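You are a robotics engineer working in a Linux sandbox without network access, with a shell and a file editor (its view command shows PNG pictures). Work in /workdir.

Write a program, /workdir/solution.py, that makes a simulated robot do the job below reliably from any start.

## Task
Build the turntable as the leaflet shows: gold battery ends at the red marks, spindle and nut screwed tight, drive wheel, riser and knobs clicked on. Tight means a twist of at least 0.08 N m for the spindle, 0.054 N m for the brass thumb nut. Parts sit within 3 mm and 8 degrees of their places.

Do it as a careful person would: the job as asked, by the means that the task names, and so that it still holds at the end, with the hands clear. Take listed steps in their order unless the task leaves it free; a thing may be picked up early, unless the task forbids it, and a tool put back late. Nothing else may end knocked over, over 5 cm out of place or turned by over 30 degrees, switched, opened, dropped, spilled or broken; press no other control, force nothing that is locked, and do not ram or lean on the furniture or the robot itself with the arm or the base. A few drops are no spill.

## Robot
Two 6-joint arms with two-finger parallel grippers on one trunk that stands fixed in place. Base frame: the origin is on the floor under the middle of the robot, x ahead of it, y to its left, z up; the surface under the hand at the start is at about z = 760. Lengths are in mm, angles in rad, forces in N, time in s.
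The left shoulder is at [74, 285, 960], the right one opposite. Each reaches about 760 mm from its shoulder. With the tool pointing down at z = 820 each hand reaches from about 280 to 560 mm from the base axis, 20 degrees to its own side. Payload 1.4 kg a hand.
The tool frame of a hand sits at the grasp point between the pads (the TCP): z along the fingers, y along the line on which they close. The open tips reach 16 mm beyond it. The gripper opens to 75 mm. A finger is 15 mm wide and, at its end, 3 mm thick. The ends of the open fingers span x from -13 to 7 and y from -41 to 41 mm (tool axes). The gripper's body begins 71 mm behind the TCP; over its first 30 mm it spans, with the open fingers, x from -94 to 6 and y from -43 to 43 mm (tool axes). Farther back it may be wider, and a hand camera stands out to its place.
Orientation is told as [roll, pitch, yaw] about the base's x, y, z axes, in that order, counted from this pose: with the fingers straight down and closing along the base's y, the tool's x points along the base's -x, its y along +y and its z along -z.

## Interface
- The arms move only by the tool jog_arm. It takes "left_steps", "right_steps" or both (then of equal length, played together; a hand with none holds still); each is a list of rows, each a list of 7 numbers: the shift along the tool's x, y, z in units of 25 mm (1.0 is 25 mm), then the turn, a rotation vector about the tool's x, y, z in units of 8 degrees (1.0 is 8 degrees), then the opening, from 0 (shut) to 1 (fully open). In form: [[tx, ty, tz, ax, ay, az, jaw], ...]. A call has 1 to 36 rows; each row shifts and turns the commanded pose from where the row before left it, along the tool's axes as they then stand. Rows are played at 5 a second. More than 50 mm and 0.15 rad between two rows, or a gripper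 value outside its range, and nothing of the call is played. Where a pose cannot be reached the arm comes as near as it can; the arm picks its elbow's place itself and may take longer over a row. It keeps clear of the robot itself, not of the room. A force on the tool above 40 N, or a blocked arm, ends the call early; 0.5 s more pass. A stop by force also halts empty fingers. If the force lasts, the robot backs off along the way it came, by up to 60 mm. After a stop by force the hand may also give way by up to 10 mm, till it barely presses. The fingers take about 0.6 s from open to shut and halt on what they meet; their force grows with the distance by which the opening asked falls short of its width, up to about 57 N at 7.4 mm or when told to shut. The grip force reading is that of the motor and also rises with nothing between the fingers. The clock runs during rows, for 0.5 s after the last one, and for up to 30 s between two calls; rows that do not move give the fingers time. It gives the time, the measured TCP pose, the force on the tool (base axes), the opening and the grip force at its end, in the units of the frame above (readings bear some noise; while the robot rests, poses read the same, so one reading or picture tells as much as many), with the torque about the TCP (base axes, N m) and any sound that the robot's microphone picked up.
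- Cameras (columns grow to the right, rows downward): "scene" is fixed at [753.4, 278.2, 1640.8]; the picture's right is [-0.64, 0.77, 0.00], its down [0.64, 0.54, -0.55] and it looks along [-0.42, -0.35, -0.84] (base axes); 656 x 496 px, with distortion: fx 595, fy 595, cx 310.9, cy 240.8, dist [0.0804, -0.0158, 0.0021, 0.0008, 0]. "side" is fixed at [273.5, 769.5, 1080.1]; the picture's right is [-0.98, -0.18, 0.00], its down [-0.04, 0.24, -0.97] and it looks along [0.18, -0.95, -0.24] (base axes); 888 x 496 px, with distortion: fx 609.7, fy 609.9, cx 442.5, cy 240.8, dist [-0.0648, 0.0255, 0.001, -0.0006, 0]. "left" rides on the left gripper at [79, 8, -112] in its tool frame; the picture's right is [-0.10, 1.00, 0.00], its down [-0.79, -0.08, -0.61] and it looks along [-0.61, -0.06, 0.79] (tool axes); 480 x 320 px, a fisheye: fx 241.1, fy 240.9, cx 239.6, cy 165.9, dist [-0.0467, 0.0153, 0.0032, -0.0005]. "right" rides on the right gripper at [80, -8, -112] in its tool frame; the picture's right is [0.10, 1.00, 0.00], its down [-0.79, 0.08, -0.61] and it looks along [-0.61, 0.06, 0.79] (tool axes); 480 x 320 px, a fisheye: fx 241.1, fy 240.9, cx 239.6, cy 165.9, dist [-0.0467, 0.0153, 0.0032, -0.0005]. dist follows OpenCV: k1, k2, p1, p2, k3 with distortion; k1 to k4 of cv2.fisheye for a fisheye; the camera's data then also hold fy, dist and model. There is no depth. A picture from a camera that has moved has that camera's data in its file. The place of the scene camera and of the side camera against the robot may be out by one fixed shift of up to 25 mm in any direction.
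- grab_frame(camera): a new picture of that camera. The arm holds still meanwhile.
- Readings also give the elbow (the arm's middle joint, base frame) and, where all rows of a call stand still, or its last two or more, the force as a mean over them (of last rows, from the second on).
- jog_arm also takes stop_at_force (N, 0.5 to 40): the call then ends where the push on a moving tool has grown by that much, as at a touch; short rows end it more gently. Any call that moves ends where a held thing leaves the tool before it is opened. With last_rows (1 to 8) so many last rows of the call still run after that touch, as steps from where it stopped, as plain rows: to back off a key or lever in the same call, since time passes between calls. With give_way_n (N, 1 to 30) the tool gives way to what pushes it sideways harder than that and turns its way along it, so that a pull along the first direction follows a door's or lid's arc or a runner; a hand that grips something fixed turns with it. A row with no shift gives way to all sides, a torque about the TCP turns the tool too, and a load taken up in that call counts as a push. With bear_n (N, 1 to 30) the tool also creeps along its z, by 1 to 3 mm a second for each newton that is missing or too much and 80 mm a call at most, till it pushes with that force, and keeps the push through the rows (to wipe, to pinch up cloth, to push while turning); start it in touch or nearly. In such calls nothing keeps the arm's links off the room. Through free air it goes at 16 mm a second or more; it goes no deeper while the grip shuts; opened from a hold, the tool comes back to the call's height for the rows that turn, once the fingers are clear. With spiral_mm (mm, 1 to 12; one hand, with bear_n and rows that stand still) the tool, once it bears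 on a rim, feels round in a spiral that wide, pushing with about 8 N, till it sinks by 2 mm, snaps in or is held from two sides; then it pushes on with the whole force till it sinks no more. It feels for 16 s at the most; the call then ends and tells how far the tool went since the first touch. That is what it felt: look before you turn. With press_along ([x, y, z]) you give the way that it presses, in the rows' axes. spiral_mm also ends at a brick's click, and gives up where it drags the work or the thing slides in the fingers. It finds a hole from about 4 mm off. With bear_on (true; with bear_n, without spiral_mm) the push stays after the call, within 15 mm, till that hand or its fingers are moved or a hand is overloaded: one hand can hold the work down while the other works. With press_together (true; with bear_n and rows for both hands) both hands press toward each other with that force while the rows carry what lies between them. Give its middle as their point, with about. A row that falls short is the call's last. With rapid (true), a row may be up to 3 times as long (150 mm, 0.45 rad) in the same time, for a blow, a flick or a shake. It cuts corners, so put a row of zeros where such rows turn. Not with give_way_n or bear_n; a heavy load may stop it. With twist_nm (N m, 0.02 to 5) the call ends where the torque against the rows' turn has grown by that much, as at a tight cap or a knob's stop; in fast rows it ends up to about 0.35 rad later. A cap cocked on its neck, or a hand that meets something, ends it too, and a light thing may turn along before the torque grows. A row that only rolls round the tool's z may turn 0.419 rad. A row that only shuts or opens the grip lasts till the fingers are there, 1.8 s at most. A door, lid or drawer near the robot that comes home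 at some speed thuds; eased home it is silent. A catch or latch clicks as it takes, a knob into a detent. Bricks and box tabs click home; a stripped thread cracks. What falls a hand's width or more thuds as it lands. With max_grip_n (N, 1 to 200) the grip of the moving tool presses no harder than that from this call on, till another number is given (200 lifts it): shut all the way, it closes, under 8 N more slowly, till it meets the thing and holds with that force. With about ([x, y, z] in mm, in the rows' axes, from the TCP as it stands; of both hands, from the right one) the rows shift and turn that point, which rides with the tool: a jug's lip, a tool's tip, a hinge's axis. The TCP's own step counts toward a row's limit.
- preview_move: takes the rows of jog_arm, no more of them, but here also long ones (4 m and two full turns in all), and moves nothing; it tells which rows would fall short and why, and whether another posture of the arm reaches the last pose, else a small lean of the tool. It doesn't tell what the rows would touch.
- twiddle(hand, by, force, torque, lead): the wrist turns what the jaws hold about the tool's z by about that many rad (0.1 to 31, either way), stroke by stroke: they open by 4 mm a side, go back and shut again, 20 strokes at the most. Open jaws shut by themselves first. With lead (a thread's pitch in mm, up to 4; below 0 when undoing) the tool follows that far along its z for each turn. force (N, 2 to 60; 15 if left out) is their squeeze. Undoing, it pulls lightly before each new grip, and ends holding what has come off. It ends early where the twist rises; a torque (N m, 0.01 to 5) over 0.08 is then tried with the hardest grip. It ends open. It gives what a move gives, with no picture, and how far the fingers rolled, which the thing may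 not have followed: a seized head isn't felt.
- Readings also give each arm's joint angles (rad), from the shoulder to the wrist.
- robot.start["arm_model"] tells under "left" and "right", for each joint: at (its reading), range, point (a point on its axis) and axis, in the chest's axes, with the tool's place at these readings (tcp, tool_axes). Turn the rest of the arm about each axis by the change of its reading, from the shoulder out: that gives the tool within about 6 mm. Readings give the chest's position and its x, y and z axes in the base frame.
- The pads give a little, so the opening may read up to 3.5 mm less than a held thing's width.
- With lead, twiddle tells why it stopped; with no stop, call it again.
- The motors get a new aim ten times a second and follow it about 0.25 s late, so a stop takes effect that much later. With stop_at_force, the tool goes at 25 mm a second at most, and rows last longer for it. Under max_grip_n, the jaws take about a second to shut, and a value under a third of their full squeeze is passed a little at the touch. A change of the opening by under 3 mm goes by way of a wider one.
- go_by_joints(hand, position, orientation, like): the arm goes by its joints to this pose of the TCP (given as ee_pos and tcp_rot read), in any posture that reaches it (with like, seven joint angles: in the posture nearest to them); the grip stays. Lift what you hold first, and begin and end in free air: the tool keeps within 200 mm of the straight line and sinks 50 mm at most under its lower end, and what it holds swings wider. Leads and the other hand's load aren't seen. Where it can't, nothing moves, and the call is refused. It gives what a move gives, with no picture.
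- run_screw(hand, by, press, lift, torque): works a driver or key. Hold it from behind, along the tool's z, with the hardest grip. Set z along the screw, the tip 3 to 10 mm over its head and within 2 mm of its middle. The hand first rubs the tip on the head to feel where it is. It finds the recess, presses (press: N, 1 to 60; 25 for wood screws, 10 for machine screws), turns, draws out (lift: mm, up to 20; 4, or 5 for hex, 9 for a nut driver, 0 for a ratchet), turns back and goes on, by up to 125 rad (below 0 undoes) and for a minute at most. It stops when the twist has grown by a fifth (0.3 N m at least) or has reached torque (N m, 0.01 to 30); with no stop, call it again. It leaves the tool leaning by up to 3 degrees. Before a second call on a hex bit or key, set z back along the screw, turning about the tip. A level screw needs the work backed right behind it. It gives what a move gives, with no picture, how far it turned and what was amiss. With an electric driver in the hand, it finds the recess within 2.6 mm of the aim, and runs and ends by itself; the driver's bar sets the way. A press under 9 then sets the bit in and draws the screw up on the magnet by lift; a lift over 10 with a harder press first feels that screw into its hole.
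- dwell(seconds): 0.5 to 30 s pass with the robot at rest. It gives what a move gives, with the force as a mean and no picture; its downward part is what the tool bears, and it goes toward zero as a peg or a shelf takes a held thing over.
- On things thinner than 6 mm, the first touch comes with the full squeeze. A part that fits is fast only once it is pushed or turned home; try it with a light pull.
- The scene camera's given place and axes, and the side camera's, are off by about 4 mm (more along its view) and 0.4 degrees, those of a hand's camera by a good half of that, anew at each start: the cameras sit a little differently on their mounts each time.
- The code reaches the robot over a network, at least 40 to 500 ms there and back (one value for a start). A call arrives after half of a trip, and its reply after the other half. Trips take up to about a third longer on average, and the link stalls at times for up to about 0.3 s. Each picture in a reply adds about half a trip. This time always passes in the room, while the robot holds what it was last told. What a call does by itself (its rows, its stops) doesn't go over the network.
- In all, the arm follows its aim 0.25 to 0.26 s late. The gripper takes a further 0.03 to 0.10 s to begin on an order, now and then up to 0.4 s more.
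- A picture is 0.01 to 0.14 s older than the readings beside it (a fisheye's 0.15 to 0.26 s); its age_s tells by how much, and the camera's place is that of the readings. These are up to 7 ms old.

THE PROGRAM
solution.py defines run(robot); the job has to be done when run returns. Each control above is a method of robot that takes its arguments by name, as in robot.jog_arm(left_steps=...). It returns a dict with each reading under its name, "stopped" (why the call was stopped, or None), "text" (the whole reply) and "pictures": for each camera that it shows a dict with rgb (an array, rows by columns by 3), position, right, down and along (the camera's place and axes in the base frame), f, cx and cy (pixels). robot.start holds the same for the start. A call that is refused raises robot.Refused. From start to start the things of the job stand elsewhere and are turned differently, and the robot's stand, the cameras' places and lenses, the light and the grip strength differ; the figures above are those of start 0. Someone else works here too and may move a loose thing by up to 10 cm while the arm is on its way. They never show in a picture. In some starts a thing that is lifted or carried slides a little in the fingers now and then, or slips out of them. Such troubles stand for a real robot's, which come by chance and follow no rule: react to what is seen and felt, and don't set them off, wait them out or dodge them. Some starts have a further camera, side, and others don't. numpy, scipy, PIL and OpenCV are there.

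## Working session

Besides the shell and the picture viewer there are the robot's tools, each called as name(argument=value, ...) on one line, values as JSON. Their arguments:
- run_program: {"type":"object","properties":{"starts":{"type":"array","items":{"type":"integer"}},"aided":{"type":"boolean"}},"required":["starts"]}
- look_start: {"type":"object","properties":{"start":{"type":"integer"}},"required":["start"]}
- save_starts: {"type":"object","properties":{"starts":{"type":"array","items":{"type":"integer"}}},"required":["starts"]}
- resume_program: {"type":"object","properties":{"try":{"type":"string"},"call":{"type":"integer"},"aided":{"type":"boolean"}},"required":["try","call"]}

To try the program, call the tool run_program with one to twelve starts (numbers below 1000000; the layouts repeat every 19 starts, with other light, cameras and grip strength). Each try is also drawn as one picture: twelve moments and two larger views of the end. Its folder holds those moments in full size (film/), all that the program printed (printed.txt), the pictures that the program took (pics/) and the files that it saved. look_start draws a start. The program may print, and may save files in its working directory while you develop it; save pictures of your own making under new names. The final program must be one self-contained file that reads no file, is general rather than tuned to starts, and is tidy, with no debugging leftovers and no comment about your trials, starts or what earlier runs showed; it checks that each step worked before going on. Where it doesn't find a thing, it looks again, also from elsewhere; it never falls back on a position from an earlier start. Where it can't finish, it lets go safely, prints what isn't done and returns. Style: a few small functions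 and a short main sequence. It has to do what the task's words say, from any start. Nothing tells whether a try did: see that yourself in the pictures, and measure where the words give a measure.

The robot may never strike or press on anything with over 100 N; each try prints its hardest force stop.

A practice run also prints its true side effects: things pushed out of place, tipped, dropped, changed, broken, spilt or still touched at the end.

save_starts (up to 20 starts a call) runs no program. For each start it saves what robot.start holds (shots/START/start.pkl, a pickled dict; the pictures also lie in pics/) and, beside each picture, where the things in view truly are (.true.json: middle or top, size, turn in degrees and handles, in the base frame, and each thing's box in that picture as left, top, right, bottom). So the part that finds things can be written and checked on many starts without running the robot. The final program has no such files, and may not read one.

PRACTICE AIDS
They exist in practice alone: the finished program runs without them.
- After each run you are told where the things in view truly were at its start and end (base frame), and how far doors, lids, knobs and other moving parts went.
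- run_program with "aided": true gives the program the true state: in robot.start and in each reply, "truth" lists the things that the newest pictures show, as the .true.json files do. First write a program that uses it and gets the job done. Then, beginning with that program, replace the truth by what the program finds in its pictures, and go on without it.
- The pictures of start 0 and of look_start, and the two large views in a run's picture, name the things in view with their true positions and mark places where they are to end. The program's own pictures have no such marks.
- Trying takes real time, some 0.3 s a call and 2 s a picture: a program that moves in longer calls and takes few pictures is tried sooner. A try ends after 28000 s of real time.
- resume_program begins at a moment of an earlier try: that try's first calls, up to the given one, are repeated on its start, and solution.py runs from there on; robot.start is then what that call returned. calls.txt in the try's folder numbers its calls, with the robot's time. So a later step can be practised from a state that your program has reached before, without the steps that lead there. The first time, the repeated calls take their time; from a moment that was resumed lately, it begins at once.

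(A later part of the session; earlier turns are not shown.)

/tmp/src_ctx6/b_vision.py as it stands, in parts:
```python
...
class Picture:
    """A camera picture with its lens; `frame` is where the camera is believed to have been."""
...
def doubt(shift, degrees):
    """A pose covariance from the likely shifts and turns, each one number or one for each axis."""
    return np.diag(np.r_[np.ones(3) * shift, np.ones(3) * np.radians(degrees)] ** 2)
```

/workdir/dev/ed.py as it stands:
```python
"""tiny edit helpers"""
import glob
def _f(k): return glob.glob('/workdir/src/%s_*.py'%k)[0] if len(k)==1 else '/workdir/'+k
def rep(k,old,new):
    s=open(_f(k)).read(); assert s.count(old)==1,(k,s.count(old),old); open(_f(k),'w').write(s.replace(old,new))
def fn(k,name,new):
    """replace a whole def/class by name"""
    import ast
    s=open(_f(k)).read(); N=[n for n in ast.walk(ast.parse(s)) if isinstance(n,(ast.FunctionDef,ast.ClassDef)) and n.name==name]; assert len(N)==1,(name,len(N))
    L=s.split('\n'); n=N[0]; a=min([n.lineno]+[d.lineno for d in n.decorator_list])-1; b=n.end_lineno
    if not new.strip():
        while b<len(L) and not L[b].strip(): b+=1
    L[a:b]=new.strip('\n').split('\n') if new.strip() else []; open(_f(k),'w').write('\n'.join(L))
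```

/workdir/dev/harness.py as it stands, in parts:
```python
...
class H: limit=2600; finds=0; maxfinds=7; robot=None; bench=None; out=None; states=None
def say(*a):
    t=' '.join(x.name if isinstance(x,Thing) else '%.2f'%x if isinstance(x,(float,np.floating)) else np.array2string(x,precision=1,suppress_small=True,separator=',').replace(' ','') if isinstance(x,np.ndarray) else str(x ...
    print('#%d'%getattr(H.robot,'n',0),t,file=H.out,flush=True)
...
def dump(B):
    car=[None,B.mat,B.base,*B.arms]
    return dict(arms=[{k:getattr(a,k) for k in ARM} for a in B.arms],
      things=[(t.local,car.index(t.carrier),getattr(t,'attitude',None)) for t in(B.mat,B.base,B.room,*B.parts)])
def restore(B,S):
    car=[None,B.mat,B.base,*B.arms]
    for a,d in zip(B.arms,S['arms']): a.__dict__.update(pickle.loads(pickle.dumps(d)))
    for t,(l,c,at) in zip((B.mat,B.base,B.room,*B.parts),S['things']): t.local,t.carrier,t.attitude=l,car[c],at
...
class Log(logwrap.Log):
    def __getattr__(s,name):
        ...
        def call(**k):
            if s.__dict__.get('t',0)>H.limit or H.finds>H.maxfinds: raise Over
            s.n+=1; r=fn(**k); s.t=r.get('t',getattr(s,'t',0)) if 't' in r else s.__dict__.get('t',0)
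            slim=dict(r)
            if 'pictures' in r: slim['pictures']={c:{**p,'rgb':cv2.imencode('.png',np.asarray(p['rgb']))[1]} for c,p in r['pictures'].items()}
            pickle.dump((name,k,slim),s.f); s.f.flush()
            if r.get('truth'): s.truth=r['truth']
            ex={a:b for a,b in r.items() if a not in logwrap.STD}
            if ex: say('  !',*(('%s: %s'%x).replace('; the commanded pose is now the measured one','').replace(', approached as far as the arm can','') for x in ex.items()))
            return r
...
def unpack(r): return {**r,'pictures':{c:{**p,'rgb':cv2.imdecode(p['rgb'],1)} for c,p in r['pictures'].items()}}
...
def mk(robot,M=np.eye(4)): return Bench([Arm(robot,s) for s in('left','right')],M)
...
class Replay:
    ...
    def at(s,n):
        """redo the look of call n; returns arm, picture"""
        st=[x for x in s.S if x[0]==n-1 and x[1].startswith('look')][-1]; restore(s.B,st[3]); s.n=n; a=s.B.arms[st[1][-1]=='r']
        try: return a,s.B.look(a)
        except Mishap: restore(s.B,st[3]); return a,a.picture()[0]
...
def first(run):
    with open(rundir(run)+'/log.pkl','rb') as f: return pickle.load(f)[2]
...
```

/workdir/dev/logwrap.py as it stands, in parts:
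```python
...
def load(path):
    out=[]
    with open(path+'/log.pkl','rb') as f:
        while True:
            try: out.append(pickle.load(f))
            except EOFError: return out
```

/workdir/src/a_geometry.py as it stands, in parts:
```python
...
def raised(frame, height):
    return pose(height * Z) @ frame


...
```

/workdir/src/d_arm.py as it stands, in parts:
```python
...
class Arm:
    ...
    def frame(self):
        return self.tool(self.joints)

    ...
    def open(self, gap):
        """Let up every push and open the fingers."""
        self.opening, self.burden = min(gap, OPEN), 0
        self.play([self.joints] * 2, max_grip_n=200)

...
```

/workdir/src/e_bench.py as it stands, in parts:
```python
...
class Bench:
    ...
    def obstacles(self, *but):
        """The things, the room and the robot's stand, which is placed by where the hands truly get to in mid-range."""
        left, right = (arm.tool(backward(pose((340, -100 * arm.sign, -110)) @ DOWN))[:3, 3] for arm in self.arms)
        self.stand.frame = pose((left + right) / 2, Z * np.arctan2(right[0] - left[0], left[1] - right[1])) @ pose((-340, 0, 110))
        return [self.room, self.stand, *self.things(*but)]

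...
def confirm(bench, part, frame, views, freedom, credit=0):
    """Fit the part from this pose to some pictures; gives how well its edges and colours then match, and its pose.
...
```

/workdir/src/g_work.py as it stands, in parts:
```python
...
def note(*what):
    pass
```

```bash
cd /workdir; cat src/b_vision.py; sed -n 1,220p src/a_geometry.py
```

```text
from a_geometry import *


# ---------------------------------------------------------------- pictures

EDGE_BIAS = 0.4


def tint(colours):
    """Colours on a scale where hue counts for much and brightness for little."""
    colours = np.asarray(colours, np.float32)[..., :3] + 12
    brightness = colours.mean(-1, keepdims=True)
    return colours / brightness + 0.06 * np.log(brightness)


class Picture:
    """A camera picture with its lens; `frame` is where the camera is believed to have been."""

    def __init__(self, data):
        self.focal = np.array([data["f"], data.get("fy", data["f"])])
        self.middle = np.array([data["cx"], data["cy"]])
        self.fisheye = data.get("model") == "fisheye"
        self.bend = np.array(data.get("dist", np.zeros(5)), float)
        axes = Rotation.from_matrix(np.transpose([data["right"], data["down"], data["along"]]))
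        self.frame = self.told = pose(data["position"], axes.as_matrix())
        rgb = np.asarray(data["rgb"], np.float32)
        self.rgb = 120 * rgb / (cv2.GaussianBlur(rgb.mean(2), (0, 0), 12)[..., None] + 20)
        self.green = (rgb[..., 1] > 1.15 * rgb[..., 0]) & (rgb[..., 1] > 1.05 * rgb[..., 2]) & (rgb[..., 1] > 50)
        self.tints = tint(rgb * GREEN[:3] / np.median(rgb[self.green], axis=0) if self.green.sum() > 2000 else rgb)
        self.smooth = cv2.GaussianBlur(self.rgb, (0, 0), 0.6)
        self.blind, self.blurred = np.zeros(self.rgb.shape[:2], np.uint8), {}

    def pixels(self, points):
        x, y, z = np.moveaxis(apply(inverse(self.frame), points), -1, 0)
        k = self.bend
        if self.fisheye:
            out = np.hypot(x, y) + 1e-9
            angle = np.arctan2(out, z)
            scale = angle * np.polyval([*k[::-1], 1], angle ** 2) / out
            return np.stack([x * scale, y * scale], -1) * self.focal + self.middle
        x, y = x / np.maximum(z, 1), y / np.maximum(z, 1)
        out = np.minimum(x * x + y * y, 1.5)
        scale = np.polyval([k[4], k[1], k[0], 1], out) + 2 * (k[2] * y + k[3] * x)
        return np.stack([x * scale + k[3] * out, y * scale + k[2] * out], -1) * self.focal + self.middle

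    def shows(self, pixels):
        height, width = self.blind.shape
        column = np.clip(np.rint(pixels[..., 0]), 0, width - 1).astype(int)
        row = np.clip(np.rint(pixels[..., 1]), 0, height - 1).astype(int)
        inside = (column > 2) & (column < width - 3) & (row > 2) & (row < height - 3)
        if self.fisheye:
            inside &= np.hypot(column - width / 2, row - height / 2) < 0.49 * width
        return inside & (self.blind[row, column] == 0)

    def sample(self, pixels, image=None, method=cv2.INTER_CUBIC):
        """Colours at a two-dimensional array of pixel positions."""
        return cv2.remap(self.smooth if image is None else image, pixels.astype(np.float32), None,
                         method, borderMode=cv2.BORDER_REPLICATE)

    def trace(self, things, points):
        """Depth and colour of what the camera should see of the things in the directions of these points."""
        return trace(things, self.frame[:3, 3], unit(points - self.frame[:3, 3]))

    def slopes(self, blur):
        if blur not in self.blurred:
            image = cv2.GaussianBlur(self.rgb, (0, 0), blur)
            self.blurred[blur] = cv2.Sobel(image, -1, 1, 0) / 8, cv2.Sobel(image, -1, 0, 1) / 8
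        return self.blurred[blur]

    def cover(self, thing):
        """Leave out what this thing hides."""
        for solid in thing.solids:
            corners = self.pixels(apply(thing.frame, solid.points[::2]))
            cv2.fillConvexPoly(self.blind, cv2.convexHull(np.rint(corners).astype(np.int32)), 1)
        self.blind = cv2.dilate(self.blind, np.ones((7, 7), np.uint8))


class Edges:
    """Points on those edges of `things` that a picture should show, with the step in colour across each."""

    def __init__(self, picture, things, others=(), spacing=2.0):
        self.picture, self.things = picture, list(things)
        eye, everything = picture.frame[:3, 3], [*things, *others]
        outlines = [(number, *solid.outline(apply(inverse(thing.frame), eye)))
                    for number, thing in enumerate(things) for solid in thing.solids]
        self.owner = np.concatenate([np.full(len(points), number) for number, points, _ in outlines])
        self.local = np.vstack([np.stack([points, points + 0.1 * along], 1) for _, points, along in outlines])
        points, pixels, _ = self.lay()
        tangents = unit(self.local[:, 1] - self.local[:, 0])
        stretch = np.cumsum(np.linalg.norm(tangents - np.roll(tangents, 1, 0), axis=1)
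                            + (np.linalg.norm(self.local - np.roll(self.local, 1, 0), axis=(1, 2)) > 3)).astype(int)
        rays = unit(points[:, 0] - eye)
        across = np.cross(rays, unit(points[:, 1] - points[:, 0]))
        keep = np.flatnonzero(picture.shows(pixels) & (np.linalg.norm(across, axis=1) > 0.2))
        keep = keep[trace(everything, eye, rays[keep])[0] > np.linalg.norm(points[keep, 0] - eye, axis=1) - 0.3]
        sides = rays[keep] + np.multiply.outer([-1.2, -0.1, 0.1, 1.2], unit(across[keep])) / picture.focal[0]
        colours = trace(everything, eye, unit(sides).reshape(-1, 3))[1].reshape(4, len(keep), 4)
        steps = np.linalg.norm(np.diff(colours, axis=0), axis=2)
        clean = np.flatnonzero((steps[1] > 15) & (np.maximum(steps[0], steps[2]) < 0.5 * steps[1]))
        clean = clean[np.unique(np.rint(pixels[keep[clean]] / spacing) @ (1, 4096), return_index=True)[1]]
        self.owner, self.local = self.owner[keep[clean]], self.local[keep[clean]]
        self.stretches = 1.0 * (np.unique(stretch[keep[clean]])[:, None] == stretch[keep[clean]])
        self.expect_steps(*colours[1:3, clean])

    def expect_steps(self, before, after):
        """Note the steps between these colours. Where their hues differ only the hue counts, as shade does not change it."""
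        hue_step = unit(after[:, :3]) - unit(before[:, :3])
        self.shine = np.maximum(before, after)[:, 3:]
        metal_on_mat = ((before == GREEN) | (after == GREEN)).all(1, keepdims=True) & (self.shine > 0.6)
        self.by_hue = metal_on_mat | (np.linalg.norm(hue_step, axis=1, keepdims=True) > 0.16)
        self.step = unit(np.where(self.by_hue, hue_step, (after - before)[:, :3]))

    def lay(self):
        """The edge points in the room (each with a neighbour along its edge), their pixels and pixel normals."""
        frames = np.array([thing.frame for thing in self.things])[self.owner]
        points = self.local @ frames[:, :3, :3].transpose(0, 2, 1) + frames[:, None, :3, 3]
        pixels = self.picture.pixels(points)
        return points, pixels[:, 0], unit((pixels[:, 1] - pixels[:, 0])[:, ::-1] * (-1, 1))

    def likeness(self, slopes):
        """How well colour slopes (points by samples by colours) agree with the expected steps."""
        size = np.linalg.norm(slopes, axis=-1)
        agreed = np.maximum(np.einsum("ijk,ik->ij", slopes, self.step), 0)
        return np.where(self.by_hue, agreed + (2 * size) ** 0.5 * self.shine ** 4, np.maximum(agreed ** 2 / (size + 1e-6), size * self.shine ** 2))

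    def measure(self, pixels, normals, reach):
        """Offset along the normal to the best edge within reach, and that edge's strength."""
        offsets = np.arange(-reach - 1, reach + 1.01, 0.5)
        line = pixels[:, None] + offsets[:, None] * normals[:, None]
        aside = normals[:, None, ::-1] * (-0.6, 0.6)
        profile = (self.picture.sample(line + aside) + self.picture.sample(line - aside)) / 2
        score = self.likeness(profile[:, 2:] - profile[:, :-2])
        left, middle, right = score[:, :-2], score[:, 1:-1], score[:, 2:]
        offsets = offsets[2:-2]
        peaks = middle * ((middle >= left) & (middle > right))
        best = np.arange(len(pixels)), np.argmax(peaks * np.exp(-(offsets / reach) ** 2), axis=1)
        finer = 0.25 * (left[best] - right[best]) / (left[best] - 2 * middle[best] + right[best] - 1e-6)
        return offsets[best[1]] + np.clip(finer, -0.5, 0.5), peaks[best]

    def align(self, doubts, reaches=(5, 3, 2), priors=None):
        """Move the camera and the things in `doubts` (body: covariance of its pose) till the edges fit.

        Gives the covariances that remain, and notes in `found` which edge points the picture bears out."""
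        self.found = np.zeros(len(self.owner), bool)
        if len(self.owner) < 8:
            return doubts
        spread, priors = block_diag(*doubts.values()), priors or [body.frame for body in doubts]
        moved = np.concatenate([twist_between(prior, body.frame) for prior, body in zip(priors, doubts)])
        for reach in reaches:
            points, pixels, normals = self.lay()
            offsets, strength = self.measure(pixels, normals, reach)
            shift = ((self.picture.pixels(points[:, :1] + np.eye(3) / 100) - pixels[:, None]) * normals[:, None]).sum(2)
            slopes = 100 * np.hstack([np.c_[shift, np.cross(points[:, 0] - body.frame[:3, 3], shift)]
                                      * self.carried_by(body)[:, None] for body in doubts])
            offsets = offsets + slopes @ moved
            for scale in (reach, reach / 2, reach / 4, reach / 4):
                weights = 4 * strength ** 2 / (strength ** 2 + 60) / (1 + ((offsets - slopes @ moved) / scale) ** 2) ** 2
                pulls = slopes.T * weights
                pulls -= pulls @ self.stretches.T / (self.stretches @ weights + EDGE_BIAS ** -2) @ self.stretches * weights
                remaining = np.linalg.solve(np.eye(len(moved)) + spread @ pulls @ slopes, spread)
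                moved = remaining @ pulls @ offsets
            for body, prior, twist in zip(doubts, priors, moved.reshape(-1, 6)):
                body.frame = nudged(prior, twist)
        self.found = (abs(offsets - slopes @ moved) < 0.9) & (strength > 3)
        return {body: remaining[6 * i:6 * i + 6, 6 * i:6 * i + 6] for i, body in enumerate(doubts)}

    def carried_by(self, body):
        if body is self.picture:
            return np.full(len(self.owner), -1)
        return np.array([body in (thing, thing.carrier) for thing in self.things])[self.owner]

    def scores(self, motions, blur):
        """How well the edges match the blurred picture, from 0 to 1, after each of these motions."""
        if len(self.owner) < 8:
            return np.zeros(len(motions))
        if len(motions) > 1500:
            return np.concatenate([self.scores(half, blur) for half in np.array_split(motions, 2)])
        points, _, normals = self.lay()
        pixels = self.picture.pixels((motions[:, :3, :3] @ points[:, 0].T).transpose(2, 0, 1) + motions[:, :3, 3])
        slopes = sum(self.picture.sample(pixels, image, cv2.INTER_LINEAR) * normal[:, None, None].astype(np.float32)
                     for image, normal in zip(self.picture.slopes(blur), normals.T))
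        strength = self.likeness(slopes) * self.picture.shows(pixels)
        return (strength / (strength + 8 / blur)).mean(0)

    def share(self, thing=None, credit=0):
        """The part of a thing's edge points, or of all, that the last alignment found, with so many more counted as found."""
        found = self.found if thing is None else self.found[self.carried_by(thing)]
        return (found.sum() + credit) / max(len(found) + credit, 12)


def doubt(shift, degrees):
    """A pose covariance from the likely shifts and turns, each one number or one for each axis."""
    return np.diag(np.r_[np.ones(3) * shift, np.ones(3) * np.radians(degrees)] ** 2)
import contextlib
import copy
import functools
import itertools

import cv2
import numpy as np
from scipy.linalg import block_diag
from scipy.sparse.csgraph import dijkstra
from scipy.spatial import ConvexHull
from scipy.spatial.transform import Rotation

X, Y, Z = np.eye(3)


# ---------------------------------------------------------------- poses

def pose(place=(0, 0, 0), turn=(0, 0, 0)):
    """A 4x4 pose from a place and either a rotation vector or a rotation matrix."""
    result = np.eye(4)
    result[:3, :3] = turn if np.ndim(turn) == 2 else cv2.Rodrigues(np.array(turn, float))[0]
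    result[:3, 3] = place
    return result


def poses(places, turns):
    """Many poses from places and rotation vectors."""
    result = np.tile(np.eye(4), (len(turns), 1, 1))
    result[:, :3, :3], result[:, :3, 3] = Rotation.from_rotvec(turns).as_matrix(), places
    return result


def spin(axis, degrees):
    return pose(turn=np.asarray(axis) * np.radians(degrees))


def raised(frame, height):
    return pose(height * Z) @ frame


def inverse(frame):
    return pose(-frame[:3, 3] @ frame[:3, :3], frame[:3, :3].T)


def apply(frame, points):
    return np.asarray(points, float) @ frame[:3, :3].T + frame[:3, 3]


def turn_of(frame):
    return Rotation.from_matrix(frame[:3, :3]).as_rotvec()


def nudged(frame, twist):
    """The frame shifted by twist[:3] and turned about its own origin by twist[3:]."""
    return pose(frame[:3, 3] + twist[:3], pose(turn=twist[3:])[:3, :3] @ frame[:3, :3])


def twist_between(start, end):
    return np.r_[end[:3, 3] - start[:3, 3], turn_of(end[:3, :3] @ start[:3, :3].T)]


def shifts_within(x, y, z, step):
    """Pure shifts on a grid that reaches so far to either side."""
    places = np.stack(np.meshgrid(*(np.arange(-(far // step), far // step + 1) * step for far in (x, y, z))), -1)
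    return poses(places.reshape(-1, 3), np.zeros((places.size // 3, 3)))


def unit(vectors):
    return vectors / (np.linalg.norm(vectors, axis=-1, keepdims=True) + 1e-12)


# ---------------------------------------------------------------- solids

class Block:
    """The convex hull of some corners."""

    def __init__(self, corners, colour):
        self.corners, self.colour = np.array(corners, float), colour
        hull = ConvexHull(self.corners)
        self.planes = np.unique(hull.equations.round(7), axis=0)
        self.centre = self.corners.mean(0)
        self.radius = np.linalg.norm(self.corners - self.centre, axis=1).max()
        points, tangents = [], []
        creases = {tuple(sorted(set(hull.simplices[i]) & set(hull.simplices[j])))
                   for i, others in enumerate(hull.neighbors) for j in others
                   if hull.equations[i, :3] @ hull.equations[j, :3] < 0.9999}
        for a, b in self.corners[sorted(creases)]:
            count = int(np.linalg.norm(b - a) + 1.37)
            points.append(a + np.outer(np.arange(count) + 0.5, b - a) / count)
            tangents.append(np.tile(unit(b - a), (count, 1)))
        self.points, self.tangents = np.vstack(points), np.vstack(tangents)

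    def outline(self, eye):
        return self.points, self.tangents

    def hit(self, eye, rays):
        """How far each ray runs from the eye to the solid; infinite where it misses."""
        slope = rays @ self.planes[:, :3].T + 1e-12
        reach = -(self.planes[:, :3] @ eye + self.planes[:, 3]) / slope
        enter = np.where(slope < 0, reach, 0).max(1)
        leave = np.where(slope > 0, reach, np.inf).min(1)
        return np.where(enter < leave, enter, np.inf)

    def distance(self, points):
        return (points @ self.planes[:, :3].T + self.planes[:, 3]).max(1)


class Tube:
    """A cylinder along z through the point (x, y), with an optional bore."""

    def __init__(self, outer, bottom, top, colour, bore=0.0, x=0.0, y=0.0):
        self.outer, self.bore, self.colour = outer, bore, colour
        self.half = (top - bottom) / 2
        self.centre = np.array([x, y, (top + bottom) / 2])
        self.radius = np.hypot(outer, self.half)
        points, tangents = [], []
        for radius in filter(None, (outer, bore)):
            angles = np.linspace(0, 2 * np.pi, int(6 * radius + 8.37), endpoint=False)
            ring = np.c_[np.cos(angles), np.sin(angles), 0 * angles]
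            points += [self.centre + radius * ring + side * self.half * Z for side in (1, -1)]
            tangents += [np.cross(Z, ring)] * 2
        self.points, self.tangents = np.vstack(points), np.vstack(tangents)

    def outline(self, eye):
        away = eye - self.centre
        spread = np.arccos(min(1.0, self.outer / np.hypot(*away[:2])))
        count = int(2 * self.half + 1.37)
        heights = np.outer((2 * np.arange(count) + 1) / count - 1, self.half * Z)
        flanks = [self.centre + heights + self.outer * np.array([np.cos(angle), np.sin(angle), 0])
                  for angle in np.arctan2(away[1], away[0]) + np.array([spread, -spread])]
        return np.vstack([self.points, *flanks]), np.vstack([self.tangents, np.tile(Z, (2 * count, 1))])

    def hit(self, eye, rays):
        eye = eye - self.centre
        flat = rays[:, 0] ** 2 + rays[:, 1] ** 2 + 1e-12
        nearest = -(rays[:, :2] @ eye[:2]) / flat

        def chord(radius):
            return np.sqrt(np.maximum(nearest ** 2 - (eye[:2] @ eye[:2] - radius ** 2) / flat, 0))

        caps = (np.array([[self.half], [-self.half]]) - eye[2]) / (rays[:, 2] + 1e-12)
        wall, hole = chord(self.outer), chord(self.bore)
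        enter = np.maximum(caps.min(0), nearest - wall)
        enter = np.where(abs(enter - nearest) < hole, nearest + hole, enter)
        return np.where((0 < enter) & (enter < np.minimum(caps.max(0), nearest + wall)), enter, np.inf)

    def distance(self, points):
        points = points - self.centre
        out = np.hypot(points[:, 0], points[:, 1])
        wall = np.maximum(out - self.outer, self.bore - out) if self.bore else out - self.outer
        return np.maximum(wall, abs(points[:, 2]) - self.half)


def box(xs, ys, zs, colour, frame=np.eye(4)):
    return Block(apply(frame, [(x, y, z) for x in xs for y in ys for z in zs]), colour)


def span(middle, width):
    return middle - width / 2, middle + width / 2


class Thing:
    """Solids that move as one, on their own or riding on a carrier."""

    def __init__(self, name, solids, frame=np.eye(4)):
        self.name, self.solids, self.carrier, self.local = name, solids, None, frame
        self.centres = np.array([solid.centre for solid in solids])
        self.radii = np.array([solid.radius for solid in solids])

    @property
    def frame(self):
        return self.carrier.frame @ self.local if self.carrier else self.local

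    @frame.setter
    def frame(self, frame):
        frame = inverse(self.carrier.frame) @ frame if self.carrier else frame
        self.local = pose(frame[:3, 3], turn_of(frame))

    def ride_on(self, carrier):
        frame, self.carrier = self.frame, carrier
        self.frame = frame


def clearance(thing, frame, others, enough):
    """About how near a thing at that frame comes to the others, up to `enough`."""
    for other in others:
        relative = inverse(other.frame) @ frame
        apart = np.linalg.norm(apply(relative, thing.centres)[:, None] - other.centres, axis=2)
        for solid, near in zip(thing.solids, apart - thing.radii[:, None] - other.radii < enough):
            if near.any():
                points, back = apply(relative, solid.points[::3]), inverse(relative)
                for index in np.flatnonzero(near & (solid.distance(apply(back, other.centres)) < other.radii + enough)):
                    facing = other.solids[index]
                    enough = min(enough, facing.distance(points).min(), solid.distance(apply(back, facing.points[::4])).min())
    return enough


def trace(things, eye, rays):
    """Depth and colour of what each ray meets first; rays that meet nothing get the table's colour."""
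    depth, colour = np.full(len(rays), np.inf), np.tile(TABLE, (len(rays), 1))
    for thing in things:
        own_eye, own_rays = apply(inverse(thing.frame), eye), rays @ thing.frame[:3, :3]
        towards = thing.centres - own_eye
        margins = (towards ** 2).sum(1) - thing.radii ** 2
        passing = towards @ own_rays.T > np.where(margins > 0, abs(margins) ** 0.5, -np.inf)[:, None]
        for index in np.flatnonzero(passing.any(1)):
            near, solid = np.flatnonzero(passing[index]), thing.solids[index]
            reach = solid.hit(own_eye, own_rays[near])
            first = reach < depth[near]
            depth[near[first]], colour[near[first]] = reach[first], solid.colour
    return depth, colour


# Red, green, blue and how far the brightness depends on what the surface mirrors.
TABLE, GREEN, WOOD = (97, 87, 71, 0.), (77, 100, 84, 0.), (97, 87, 71, 0.)
WHITE, BLACK, SLATE = (155, 154, 150, 0.), (37, 38, 38, 0.), (63, 65, 68, 0.)
RED, ORANGE, YELLOW = (140, 52, 50, 0.), (155, 84, 37, .5), (196, 166, 45, 0.)
BLUE, PINE, GILT = (55, 86, 140, 0.), (28, 69, 40, 0.), (75, 80, 35, 0.)
BRASS, STEEL, POLISH = (140, 110, 37, .5), (135, 135, 135, 1.), (100, 100, 100, .8)
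GREY, LEAD, BRONZE = (96, 97, 101, .7), (52, 53, 52, .7), (66, 48, 14, .7)
```

```bash
cd /workdir/dev; cat > t80.py <<'EOF'
from harness import *
import collections
runs=sys.argv[1:]
out=[]
for run in runs:
    R=Replay(run); H.out=open(os.devnull,'w'); B=R.B
    S=[x for x in R.S if x[1]=='spot' and x[3]['things'][3+x[2]][1]==2]
    groups=collections.OrderedDict()
    for x in S: groups.setdefault(x[0],[]).append(x)
    looks=[x[0]+1 for x in R.S if x[1].startswith('look')]
    for n,G in groups.items():
        idx=sorted({x[2] for x in G})
        ns=[n] if len(idx)==1 else [looks[looks.index(n)-1],n]
        P=[R.at(m)[1] for m in ns]
        out.append((run,ns,dump(B),[(R.L[m][2],p.frame,np.packbits(p.blind)) for m,p in zip(ns,P)],idx))
pickle.dump(out,open('/tmp/seat_%s.pkl'%runs[0],'wb'))
EOF
(python t80.py 021_start24 021_start31 021_start33 021_start36 018_start38 018_start54 &  python t80.py 022_start21 022_start32 022_start43 022_start73 018_start45; wait); ls -la /tmp/seat_*
```

```text
-rw-r--r-- 1 agent agent 22306866 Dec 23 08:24 /tmp/seat_022_start21.pklTraceback (most recent call last):
  File "/workdir/dev/t80.py", line 14, in <module>
    P=[R.at(m)[1] for m in ns]
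       ~~~~^^^
  File "/workdir/dev/harness.py", line 126, in at
    try: return a,s.B.look(a)
                  ~~~~~~~~^^^
  File "/workdir/dev/harness.py", line 53, in w
    try: r=fn(*a,**k)
           ~~^^^^^^^^
  File "/workdir/src/e_bench.py", line 65, in look
    picture, before = arm.picture()
                      ~~~~~~~~~~~^^
  File "/workdir/src/d_arm.py", line 149, in picture
    data = self.robot.grab_frame(camera=self.side)["pictures"][self.side]
           ~~~~~~~~~~~~~~~~~~~~~~~~~~~~~~~~~~~~~~~~~~~~~~~~~~~^^^^^^^^^^^
KeyError: 'left'
```

```bash
cd /workdir/dev; python t80.py 021_start24 021_start31 021_start33 021_start36; cat > t81.py <<'EOF'
from harness import *
import collections
C=[c for f in glob.glob('/tmp/seat_*.pkl') for c in pickle.load(open(f,'rb'))]
class R: start=first(C[0][0])
B=mk(R); H.out=open(os.devnull,'w'); H.robot=R; R.n=0
def pics(D):
    P=[]
    for r,F,bl in D:
        p=Picture(list(unpack(r)['pictures'].values())[0]); p.frame=F; p.blind=np.unpackbits(bl).reshape(320,480); P.append(p)
    return P
def est(part,P,low=0):
    site=raised(B.base.frame@part.site,-low)
    fits=[confirm(B,part,raised(site,h),P,doubt((0.5,0.5,1),1),12) for h in(0,3,6)]
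    m,F=max(((m-0.05*(i>0),F) for i,(m,F) in enumerate(fits)),key=lambda x:x[0])
    d=(F-site)[:3,3]; return m,d[2],np.hypot(*d[:2])
if __name__=='__main__':
  T=collections.defaultdict(list)
  for run,ns,st,D,idx in C:
    P=pics(D)
    for i in idx:
        restore(B,st); B.obstacles(); part=B.parts[i]
        T[part.name,len(ns)].append((*est(part,P),*est(part,P,4),run,ns[-1]))
  for k,v in sorted(T.items()):
    a=np.array([x[:6] for x in v]); ok=(a[:,0]>.55)&(a[:,1]<2); fp=(a[:,3]>.55)&(a[:,4]<2)
    print('%-8s %d n=%2d match %.2f..%.2f h %.1f+-%.1f [%.1f %.1f] side<%.1f | rejected %d | high passes %d'%(*k,len(a),a[:,0].min(),np.median(a[:,0]),a[:,1].mean(),a[:,1].std(),a[:,1].min(),a[:,1].max(),a[:,2].max(),(~ok).sum(),fp.sum()),[(x[6][-5:],x[7],round(x[0],2),round(x[1],1)) for x,o in zip(v,ok) if not o][:4])
EOF
python t81.py 2>&1 | sed 's/np.float64//g'
```

```text
battery  1 n=10 match 1.00..1.12 h 0.1+-0.9 [-0.9 1.5] side<0.9 | rejected 0 | high passes 2 []
battery  2 n= 8 match 1.09..1.18 h 0.4+-0.5 [-0.2 1.4] side<1.3 | rejected 0 | high passes 2 []
bearing  1 n= 4 match 0.89..0.96 h 0.5+-0.9 [-0.3 2.1] side<0.5 | rejected 1 | high passes 0 [('art32', 435, (0.99), (2.1))]
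bearing  2 n= 4 match 0.80..0.91 h 0.2+-1.3 [-0.7 2.4] side<0.5 | rejected 1 | high passes 0 [('art32', 439, (0.86), (2.4))]
board    1 n= 5 match 1.03..1.07 h -0.4+-0.4 [-1.2 0.0] side<0.4 | rejected 0 | high passes 1 []
board    2 n= 4 match 0.57..0.68 h -0.2+-0.7 [-1.4 0.6] side<1.0 | rejected 0 | high passes 2 []
knob     1 n= 6 match 0.85..1.04 h 0.4+-0.7 [-0.4 1.8] side<1.1 | rejected 0 | high passes 1 []
knob     2 n= 6 match 0.97..1.03 h 0.1+-0.5 [-0.6 0.9] side<1.4 | rejected 0 | high passes 2 []
motor    1 n= 4 match 0.79..0.86 h 0.2+-0.6 [-0.8 0.8] side<0.6 | rejected 0 | high passes 0 []
motor    2 n= 4 match 0.83..0.87 h 0.2+-0.4 [0.0 0.8] side<0.5 | rejected 0 | high passes 3 []
nut      1 n= 3 match 1.34..1.34 h -1.0+-0.4 [-1.6 -0.5] side<0.7 | rejected 0 | high passes 2 []
nut      2 n= 3 match 0.95..0.95 h 0.0+-0.0 [0.0 0.0] side<0.0 | rejected 0 | high passes 3 []
platter  1 n= 3 match 0.94..1.13 h 0.3+-0.0 [0.3 0.4] side<0.3 | rejected 0 | high passes 0 []
platter  2 n= 3 match 1.04..1.16 h 0.1+-0.2 [-0.2 0.3] side<1.2 | rejected 0 | high passes 0 []
riser    1 n= 3 match 1.12..1.14 h -0.3+-0.3 [-0.7 0.0] side<0.3 | rejected 0 | high passes 0 []
riser    2 n= 3 match 1.23..1.24 h -0.7+-0.1 [-0.9 -0.6] side<0.9 | rejected 0 | high passes 0 []
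roller   1 n=20 match 1.24..1.34 h -0.9+-0.3 [-1.5 -0.5] side<0.6 | rejected 0 | high passes 3 []
roller   2 n=16 match 1.12..1.32 h -0.7+-0.3 [-1.2 -0.1] side<0.6 | rejected 0 | high passes 7 []
spindle  1 n= 4 match 0.83..0.84 h 0.2+-0.5 [-0.3 1.1] side<0.9 | rejected 0 | high passes 1 []
spindle  2 n= 4 match 0.72..0.82 h 0.6+-0.8 [-0.3 2.0] side<1.2 | rejected 0 | high passes 2 []
washer   1 n= 3 match 1.34..1.37 h 0.1+-0.2 [-0.1 0.3] side<0.3 | rejected 0 | high passes 0 []
washer   2 n= 3 match 0.95..0.95 h 0.0+-0.0 [0.0 0.0] side<0.0 | rejected 0 | high passes 3 []
wheel    1 n= 4 match 1.02..1.18 h 0.1+-0.5 [-0.5 0.9] side<0.6 | rejected 0 | high passes 0 []
wheel    2 n= 4 match 1.13..1.18 h -0.1+-0.1 [-0.2 0.1] side<0.3 | rejected 0 | high passes 0 []Traceback (most recent call last):
  File "/workdir/dev/t80.py", line 14, in <module>
    P=[R.at(m)[1] for m in ns]
       ~~~~^^^
  File "/workdir/dev/harness.py", line 126, in at
    try: return a,s.B.look(a)
                  ~~~~~~~~^^^
  File "/workdir/dev/harness.py", line 53, in w
    try: r=fn(*a,**k)
           ~~^^^^^^^^
  File "/workdir/src/e_bench.py", line 65, in look
    picture, before = arm.picture()
                      ~~~~~~~~~~~^^
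  File "/workdir/src/d_arm.py", line 149, in picture
    data = self.robot.grab_frame(camera=self.side)["pictures"][self.side]
           ~~~~~~~~~~~~~~~~~~~~~~~~~~~~~~~~~~~~~~~~~~~~~~~~~~~^^^^^^^^^^^
KeyError: 'left'
```

```bash
cd /workdir/dev; python - <<'EOF'
from ed import *
rep('dev/harness.py',"s.n+=1; r=fn(**k); s.t=","s.n+=1\n            try: r=fn(**k)\n            except Exception as e: pickle.dump(('refused',k,{}),s.f); say('  REFUSED',name,str(e)[:150]); raise\n            s.t=")
EOF
python t80.py 021_start31 021_start33 021_start36; cat > t82.py <<'EOF'
from t81 import *
for run,ns,st,D,idx in C:
    if run.endswith('32') and ns[-1]>330:
        P=pics(D)
        for i in idx:
            if i<9: continue
            restore(B,st); B.obstacles(); part=B.parts[i]; site=B.base.frame@part.site
            print(ns,part.name,[ '%.2f %s'%(m,np.round((F-site)[:3,3],1)) for m,F in [confirm(B,part,raised(site,h),P,doubt((0.5,0.5,1),1),12) for h in(0,2,4,6,8)]])
EOF
python t82.py; cat ov.py | head -30
```

```text
[361] spindle ['0.91 [0.8 0.6 1.1]', '0.91 [0.6 0.3 2.3]', '0.93 [0.5 0.  3.8]', '0.93 [ 0.3 -0.2  5.1]', '0.90 [ 0.1 -0.5  6.4]']
[435] bearing ['0.99 [ 0.1 -0.5  2.1]', '0.95 [-0.1 -0.1  3.3]', '0.95 [-0.2  0.3  4.2]', '0.94 [-0.4  0.7  5.2]', '0.93 [-0.5  1.   6.2]']
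[437, 439] spindle ['0.80 [0.8 0.5 2. ]', '0.79 [0.6 0.5 3.1]', '0.80 [0.5 0.3 3.9]', '0.72 [0.1 0.1 4.9]', '0.74 [-0.3  0.3  6.6]']
[437, 439] bearing ['0.86 [0.5 0.  2.4]', '0.88 [0.3 0.  3.2]', '0.88 [ 0.  -0.   3.9]', '0.88 [-0.2 -0.1  4.5]', '0.88 [-0.4 -0.1  5.2]']
"""ov.py run scale half cols n... : overlays (half=0: whole picture)"""
from harness import *
sc,half,cols=map(int,sys.argv[2:5]); ims=[]; R=Replay(sys.argv[1])
for n in sys.argv[5:]:
    if 'start' in n: R=Replay(n); continue
    raw=n.endswith('r'); n=int(n.rstrip('r')); a,p=R.at(n); B=R.B; c=apply(a.frame,PAD)
    for k,t in R.after(n):
        try: spot(B,p,t,6) if k=='spot' else spot_in_hand(B,p,t)
        except Mishap: pass
        if t.local is not None: c=apply(t.frame,t.points.mean(0))
    u=np.clip(p.pixels(c).round().astype(int),half,(480-half,320-half))
    ims.append(tag(overlay(p,B.things()[:1] if raw else B.things()+B.loads(a),sc,(u[0]-half,u[1]-half,u[0]+half,u[1]+half) if half else None,B.things()),n))
sheet(ims,cols)Traceback (most recent call last):
  File "/workdir/dev/t80.py", line 14, in <module>
    P=[R.at(m)[1] for m in ns]
       ~~~~^^^
  File "/workdir/dev/harness.py", line 129, in at
    try: return a,s.B.look(a)
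                  ~~~~~~~~^^^
  File "/workdir/dev/harness.py", line 56, in w
    try: r=fn(*a,**k)
           ~~^^^^^^^^
  File "/workdir/src/e_bench.py", line 65, in look
    picture, before = arm.picture()
                      ~~~~~~~~~~~^^
  File "/workdir/src/d_arm.py", line 149, in picture
    data = self.robot.grab_frame(camera=self.side)["pictures"][self.side]
           ~~~~~~~~~~~~~~~~~~~~~~~~~~~~~~~~~~~~~~~~~~~~~~~~~~~^^^^^^^^^^^
KeyError: 'left'
```

```bash
cd /workdir/dev; sed -i 's/fits=\[confirm(B,part,raised(site,h),P,doubt((0.5,0.5,1),1),12) for h in(0,3,6)\]/fits=[confirm(B,part,raised(site,h),P,doubt((0.25,0.25,3),1),12) for h in(0,5)]/' t81.py; python t81.py 2>&1 | sed 's/np.float64//g'; for r in 021_start33 021_start36; do python t80.py $r 2>&1 | tail -1; done; ls /tmp/seat*
```

```text
battery  1 n=10 match 0.93..1.12 h 0.5+-1.7 [-1.4 2.6] side<0.7 | rejected 3 | high passes 0 [('art21', 194, (1.08), (2.5)), ('art32', 203, (1.08), (2.6)), ('art45', 227, (1.13), (2.4))]
battery  2 n= 8 match 1.08..1.13 h 0.4+-1.8 [-1.5 4.5] side<0.6 | rejected 1 | high passes 1 [('art45', 738, (1.2), (4.5))]
bearing  1 n= 4 match 0.89..0.93 h 0.6+-1.7 [-0.4 3.6] side<0.3 | rejected 1 | high passes 0 [('art32', 435, (0.93), (3.6))]
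bearing  2 n= 4 match 0.79..0.91 h 0.6+-1.9 [-0.6 3.9] side<0.2 | rejected 1 | high passes 0 [('art32', 439, (0.88), (3.9))]
board    1 n= 5 match 1.03..1.06 h -0.4+-0.6 [-1.6 0.1] side<0.3 | rejected 0 | high passes 0 []
board    2 n= 4 match 0.58..0.64 h -0.5+-1.1 [-2.3 0.8] side<0.4 | rejected 0 | high passes 1 []
knob     1 n= 6 match 0.85..1.03 h -0.3+-0.3 [-0.8 0.1] side<0.4 | rejected 0 | high passes 0 []
knob     2 n= 6 match 0.97..1.02 h 0.1+-0.6 [-0.9 0.9] side<0.7 | rejected 0 | high passes 0 []
motor    1 n= 4 match 0.79..0.85 h -0.1+-0.5 [-0.9 0.5] side<0.3 | rejected 0 | high passes 1 []
motor    2 n= 4 match 0.72..0.87 h 0.0+-0.0 [0.0 0.0] side<0.0 | rejected 0 | high passes 3 []
nut      1 n= 3 match 1.31..1.33 h -0.7+-0.3 [-1.2 -0.3] side<0.4 | rejected 0 | high passes 0 []
nut      2 n= 3 match 0.95..0.95 h 0.0+-0.0 [0.0 0.0] side<0.0 | rejected 0 | high passes 3 []
platter  1 n= 3 match 0.93..1.13 h 0.3+-0.0 [0.3 0.4] side<0.3 | rejected 0 | high passes 0 []
platter  2 n= 3 match 1.05..1.16 h 0.1+-0.2 [-0.2 0.3] side<0.6 | rejected 0 | high passes 0 []
riser    1 n= 3 match 1.12..1.14 h -0.3+-0.3 [-0.7 0.1] side<0.2 | rejected 0 | high passes 0 []
riser    2 n= 3 match 1.22..1.24 h -0.7+-0.1 [-0.8 -0.6] side<0.5 | rejected 0 | high passes 0 []
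roller   1 n=20 match 1.24..1.33 h -0.8+-0.3 [-1.5 -0.3] side<0.5 | rejected 0 | high passes 0 []
roller   2 n=16 match 1.12..1.33 h -0.7+-0.4 [-1.3 0.2] side<0.3 | rejected 0 | high passes 0 []
spindle  1 n= 4 match 0.83..0.84 h 1.1+-1.4 [-0.2 3.5] side<0.4 | rejected 1 | high passes 0 [('art32', 361, (0.9), (3.5))]
spindle  2 n= 4 match 0.69..0.75 h 2.2+-1.1 [1.5 4.1] side<0.4 | rejected 1 | high passes 2 [('art32', 439, (0.69), (4.1))]
washer   1 n= 3 match 1.35..1.37 h 0.2+-0.2 [-0.1 0.4] side<0.2 | rejected 0 | high passes 0 []
washer   2 n= 3 match 0.95..0.95 h 0.0+-0.0 [0.0 0.0] side<0.0 | rejected 0 | high passes 3 []
wheel    1 n= 4 match 1.01..1.19 h -0.0+-0.4 [-0.4 0.7] side<0.3 | rejected 0 | high passes 0 []
wheel    2 n= 4 match 1.14..1.18 h -0.1+-0.2 [-0.3 0.2] side<0.2 | rejected 0 | high passes 0 []
/tmp/seat_021_start33.pkl
/tmp/seat_021_start36.pkl
/tmp/seat_022_start21.pkl
```

```bash
cd /workdir/dev; cat > t83.py <<'EOF'
from t81 import *
def est(part,p):
    site, play = B.base.frame @ part.site, 0.3 if part.site[2, 2] > 0.5 else 1
    home, high = (confirm(B, part, raised(site, height), [p], doubt((play, play, 2.5), 1), 12) for height in (0, 5))
    m,F = high if high[0] > home[0] + 0.05 else home
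    return m,(F-site)[2,3]
Pp=collections.defaultdict(list); N=collections.defaultdict(list)
for run,ns,st,D,idx in C:
    P=pics(D)
    for i in idx:
        restore(B,st); B.obstacles(); part=B.parts[i]
        e=[est(part,p) for p in P]; Pp[part.name,len(ns)].append(max(e,key=lambda x:x[0]-(x[1]>3)))
    j=idx[-1]+1
    if j<17:
        for p in P: N[B.parts[j].name].append(est(B.parts[j],p))
for k,v in sorted(Pp.items()): a=np.array(v); print(k,len(a),'match min %.2f med %.2f'%(a[:,0].min(),np.median(a[:,0])),'h',np.sort(a[:,1])[-3:].round(1))
for k,v in sorted(N.items()): a=np.array(v); print('absent',k,len(a),np.sort(a[a[:,1]<3,0])[::-1][:8].round(2))
EOF
python t83.py
```

```text
('battery', 1) 14 match min 1.00 med 1.11 h [2.4 2.8 3. ]
('battery', 2) 12 match min 0.89 med 1.13 h [2.3 2.4 3.4]
('bearing', 1) 6 match min 0.88 med 0.95 h [-0.1  0.5  3.7]
('bearing', 2) 6 match min 0.84 med 0.90 h [-0.   0.4  3.9]
('board', 1) 7 match min 1.03 med 1.08 h [0.  0.1 0.3]
('board', 2) 6 match min 0.58 med 0.69 h [-0.4 -0.3  2.1]
('knob', 1) 8 match min 0.85 med 1.05 h [-0.1  0.1  0.2]
('knob', 2) 8 match min 1.00 med 1.07 h [0.2 0.3 1.1]
('motor', 1) 6 match min 0.76 med 0.83 h [0.  0.2 0.6]
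('motor', 2) 6 match min 0.84 med 0.85 h [0.  0.  0.4]
('nut', 1) 4 match min 1.30 med 1.32 h [-1.  -0.8 -0.4]
('nut', 2) 4 match min 0.91 med 0.91 h [0. 0. 0.]
('platter', 1) 5 match min 0.93 med 1.06 h [0.3 0.4 0.5]
('platter', 2) 4 match min 1.03 med 1.19 h [0.2 0.2 0.3]
('riser', 1) 4 match min 1.12 med 1.15 h [-0.5 -0.3  0.1]
('riser', 2) 4 match min 1.18 med 1.18 h [-0.6 -0.5 -0.5]
('roller', 1) 28 match min 1.23 med 1.34 h [-0.8 -0.8 -0.7]
('roller', 2) 24 match min 1.23 med 1.31 h [-0.3 -0.1  0.3]
('spindle', 1) 6 match min 0.80 med 0.84 h [0.5 0.5 3.2]
('spindle', 2) 6 match min 0.55 med 0.77 h [1.2 1.7 2.4]
('washer', 1) 5 match min 1.24 med 1.36 h [0.2 0.4 0.6]
('washer', 2) 4 match min 0.91 med 0.91 h [0. 0. 0.]
('wheel', 1) 6 match min 0.99 med 1.18 h [-0.1 -0.1  0.6]
('wheel', 2) 6 match min 1.11 med 1.12 h [0.  0.4 0.5]
absent battery 14 [ 0.63  0.47  0.42  0.4   0.36  0.35  0.31 -0.08]
absent bearing 6 [0.26 0.25 0.21 0.2 ]
absent board 7 [ 0.19  0.18  0.1  -0.31 -0.31 -0.35]
absent knob 8 [0.91 0.13]
absent motor 7 [0.65 0.63 0.58 0.53 0.51 0.45 0.39]
absent nut 5 [-0.31 -0.35 -0.39 -0.42]
absent platter 18 [0.35 0.3  0.26 0.2  0.13 0.1  0.08 0.05]
absent riser 4 [-0.03 -0.04 -0.19]
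absent roller 21 [ 0.91  0.91 -0.16 -0.22 -0.23 -0.24 -0.24 -0.25]
absent spindle 6 [0.35 0.34 0.23]
absent washer 5 [-0.27 -0.34 -0.37 -0.39]
absent wheel 6 [ 0.09 -0.05 -0.1  -0.14]
```

```bash
cd /workdir/dev; python - <<'EOF'
from ed import *
fn('g','seated','''
def seated(bench, picture, part):
    """Whether the picture shows the part in its site, and not higher up."""
    site, play = bench.base.frame @ part.site, 0.3 if part.site[2, 2] > 0.5 else 1
    home, high = (confirm(bench, part, raised(site, height), [picture], doubt((play, play, 2.5), 1), 12) for height in (0, 5))
    match, frame = high if high[0] > home[0] + 0.05 else home
    note("  seated", part, match, (frame - site)[:3, 3])
    return match > 0.75 * LIKELY and (frame - site)[2, 3] < 2.2 + 2 * play
''')
EOF
cat ../solution.py; python -c "import harness"
```

```text
import sys; sys.path.insert(0,'/workdir/dev')
from harness import *
def run(robot): go(robot)
```

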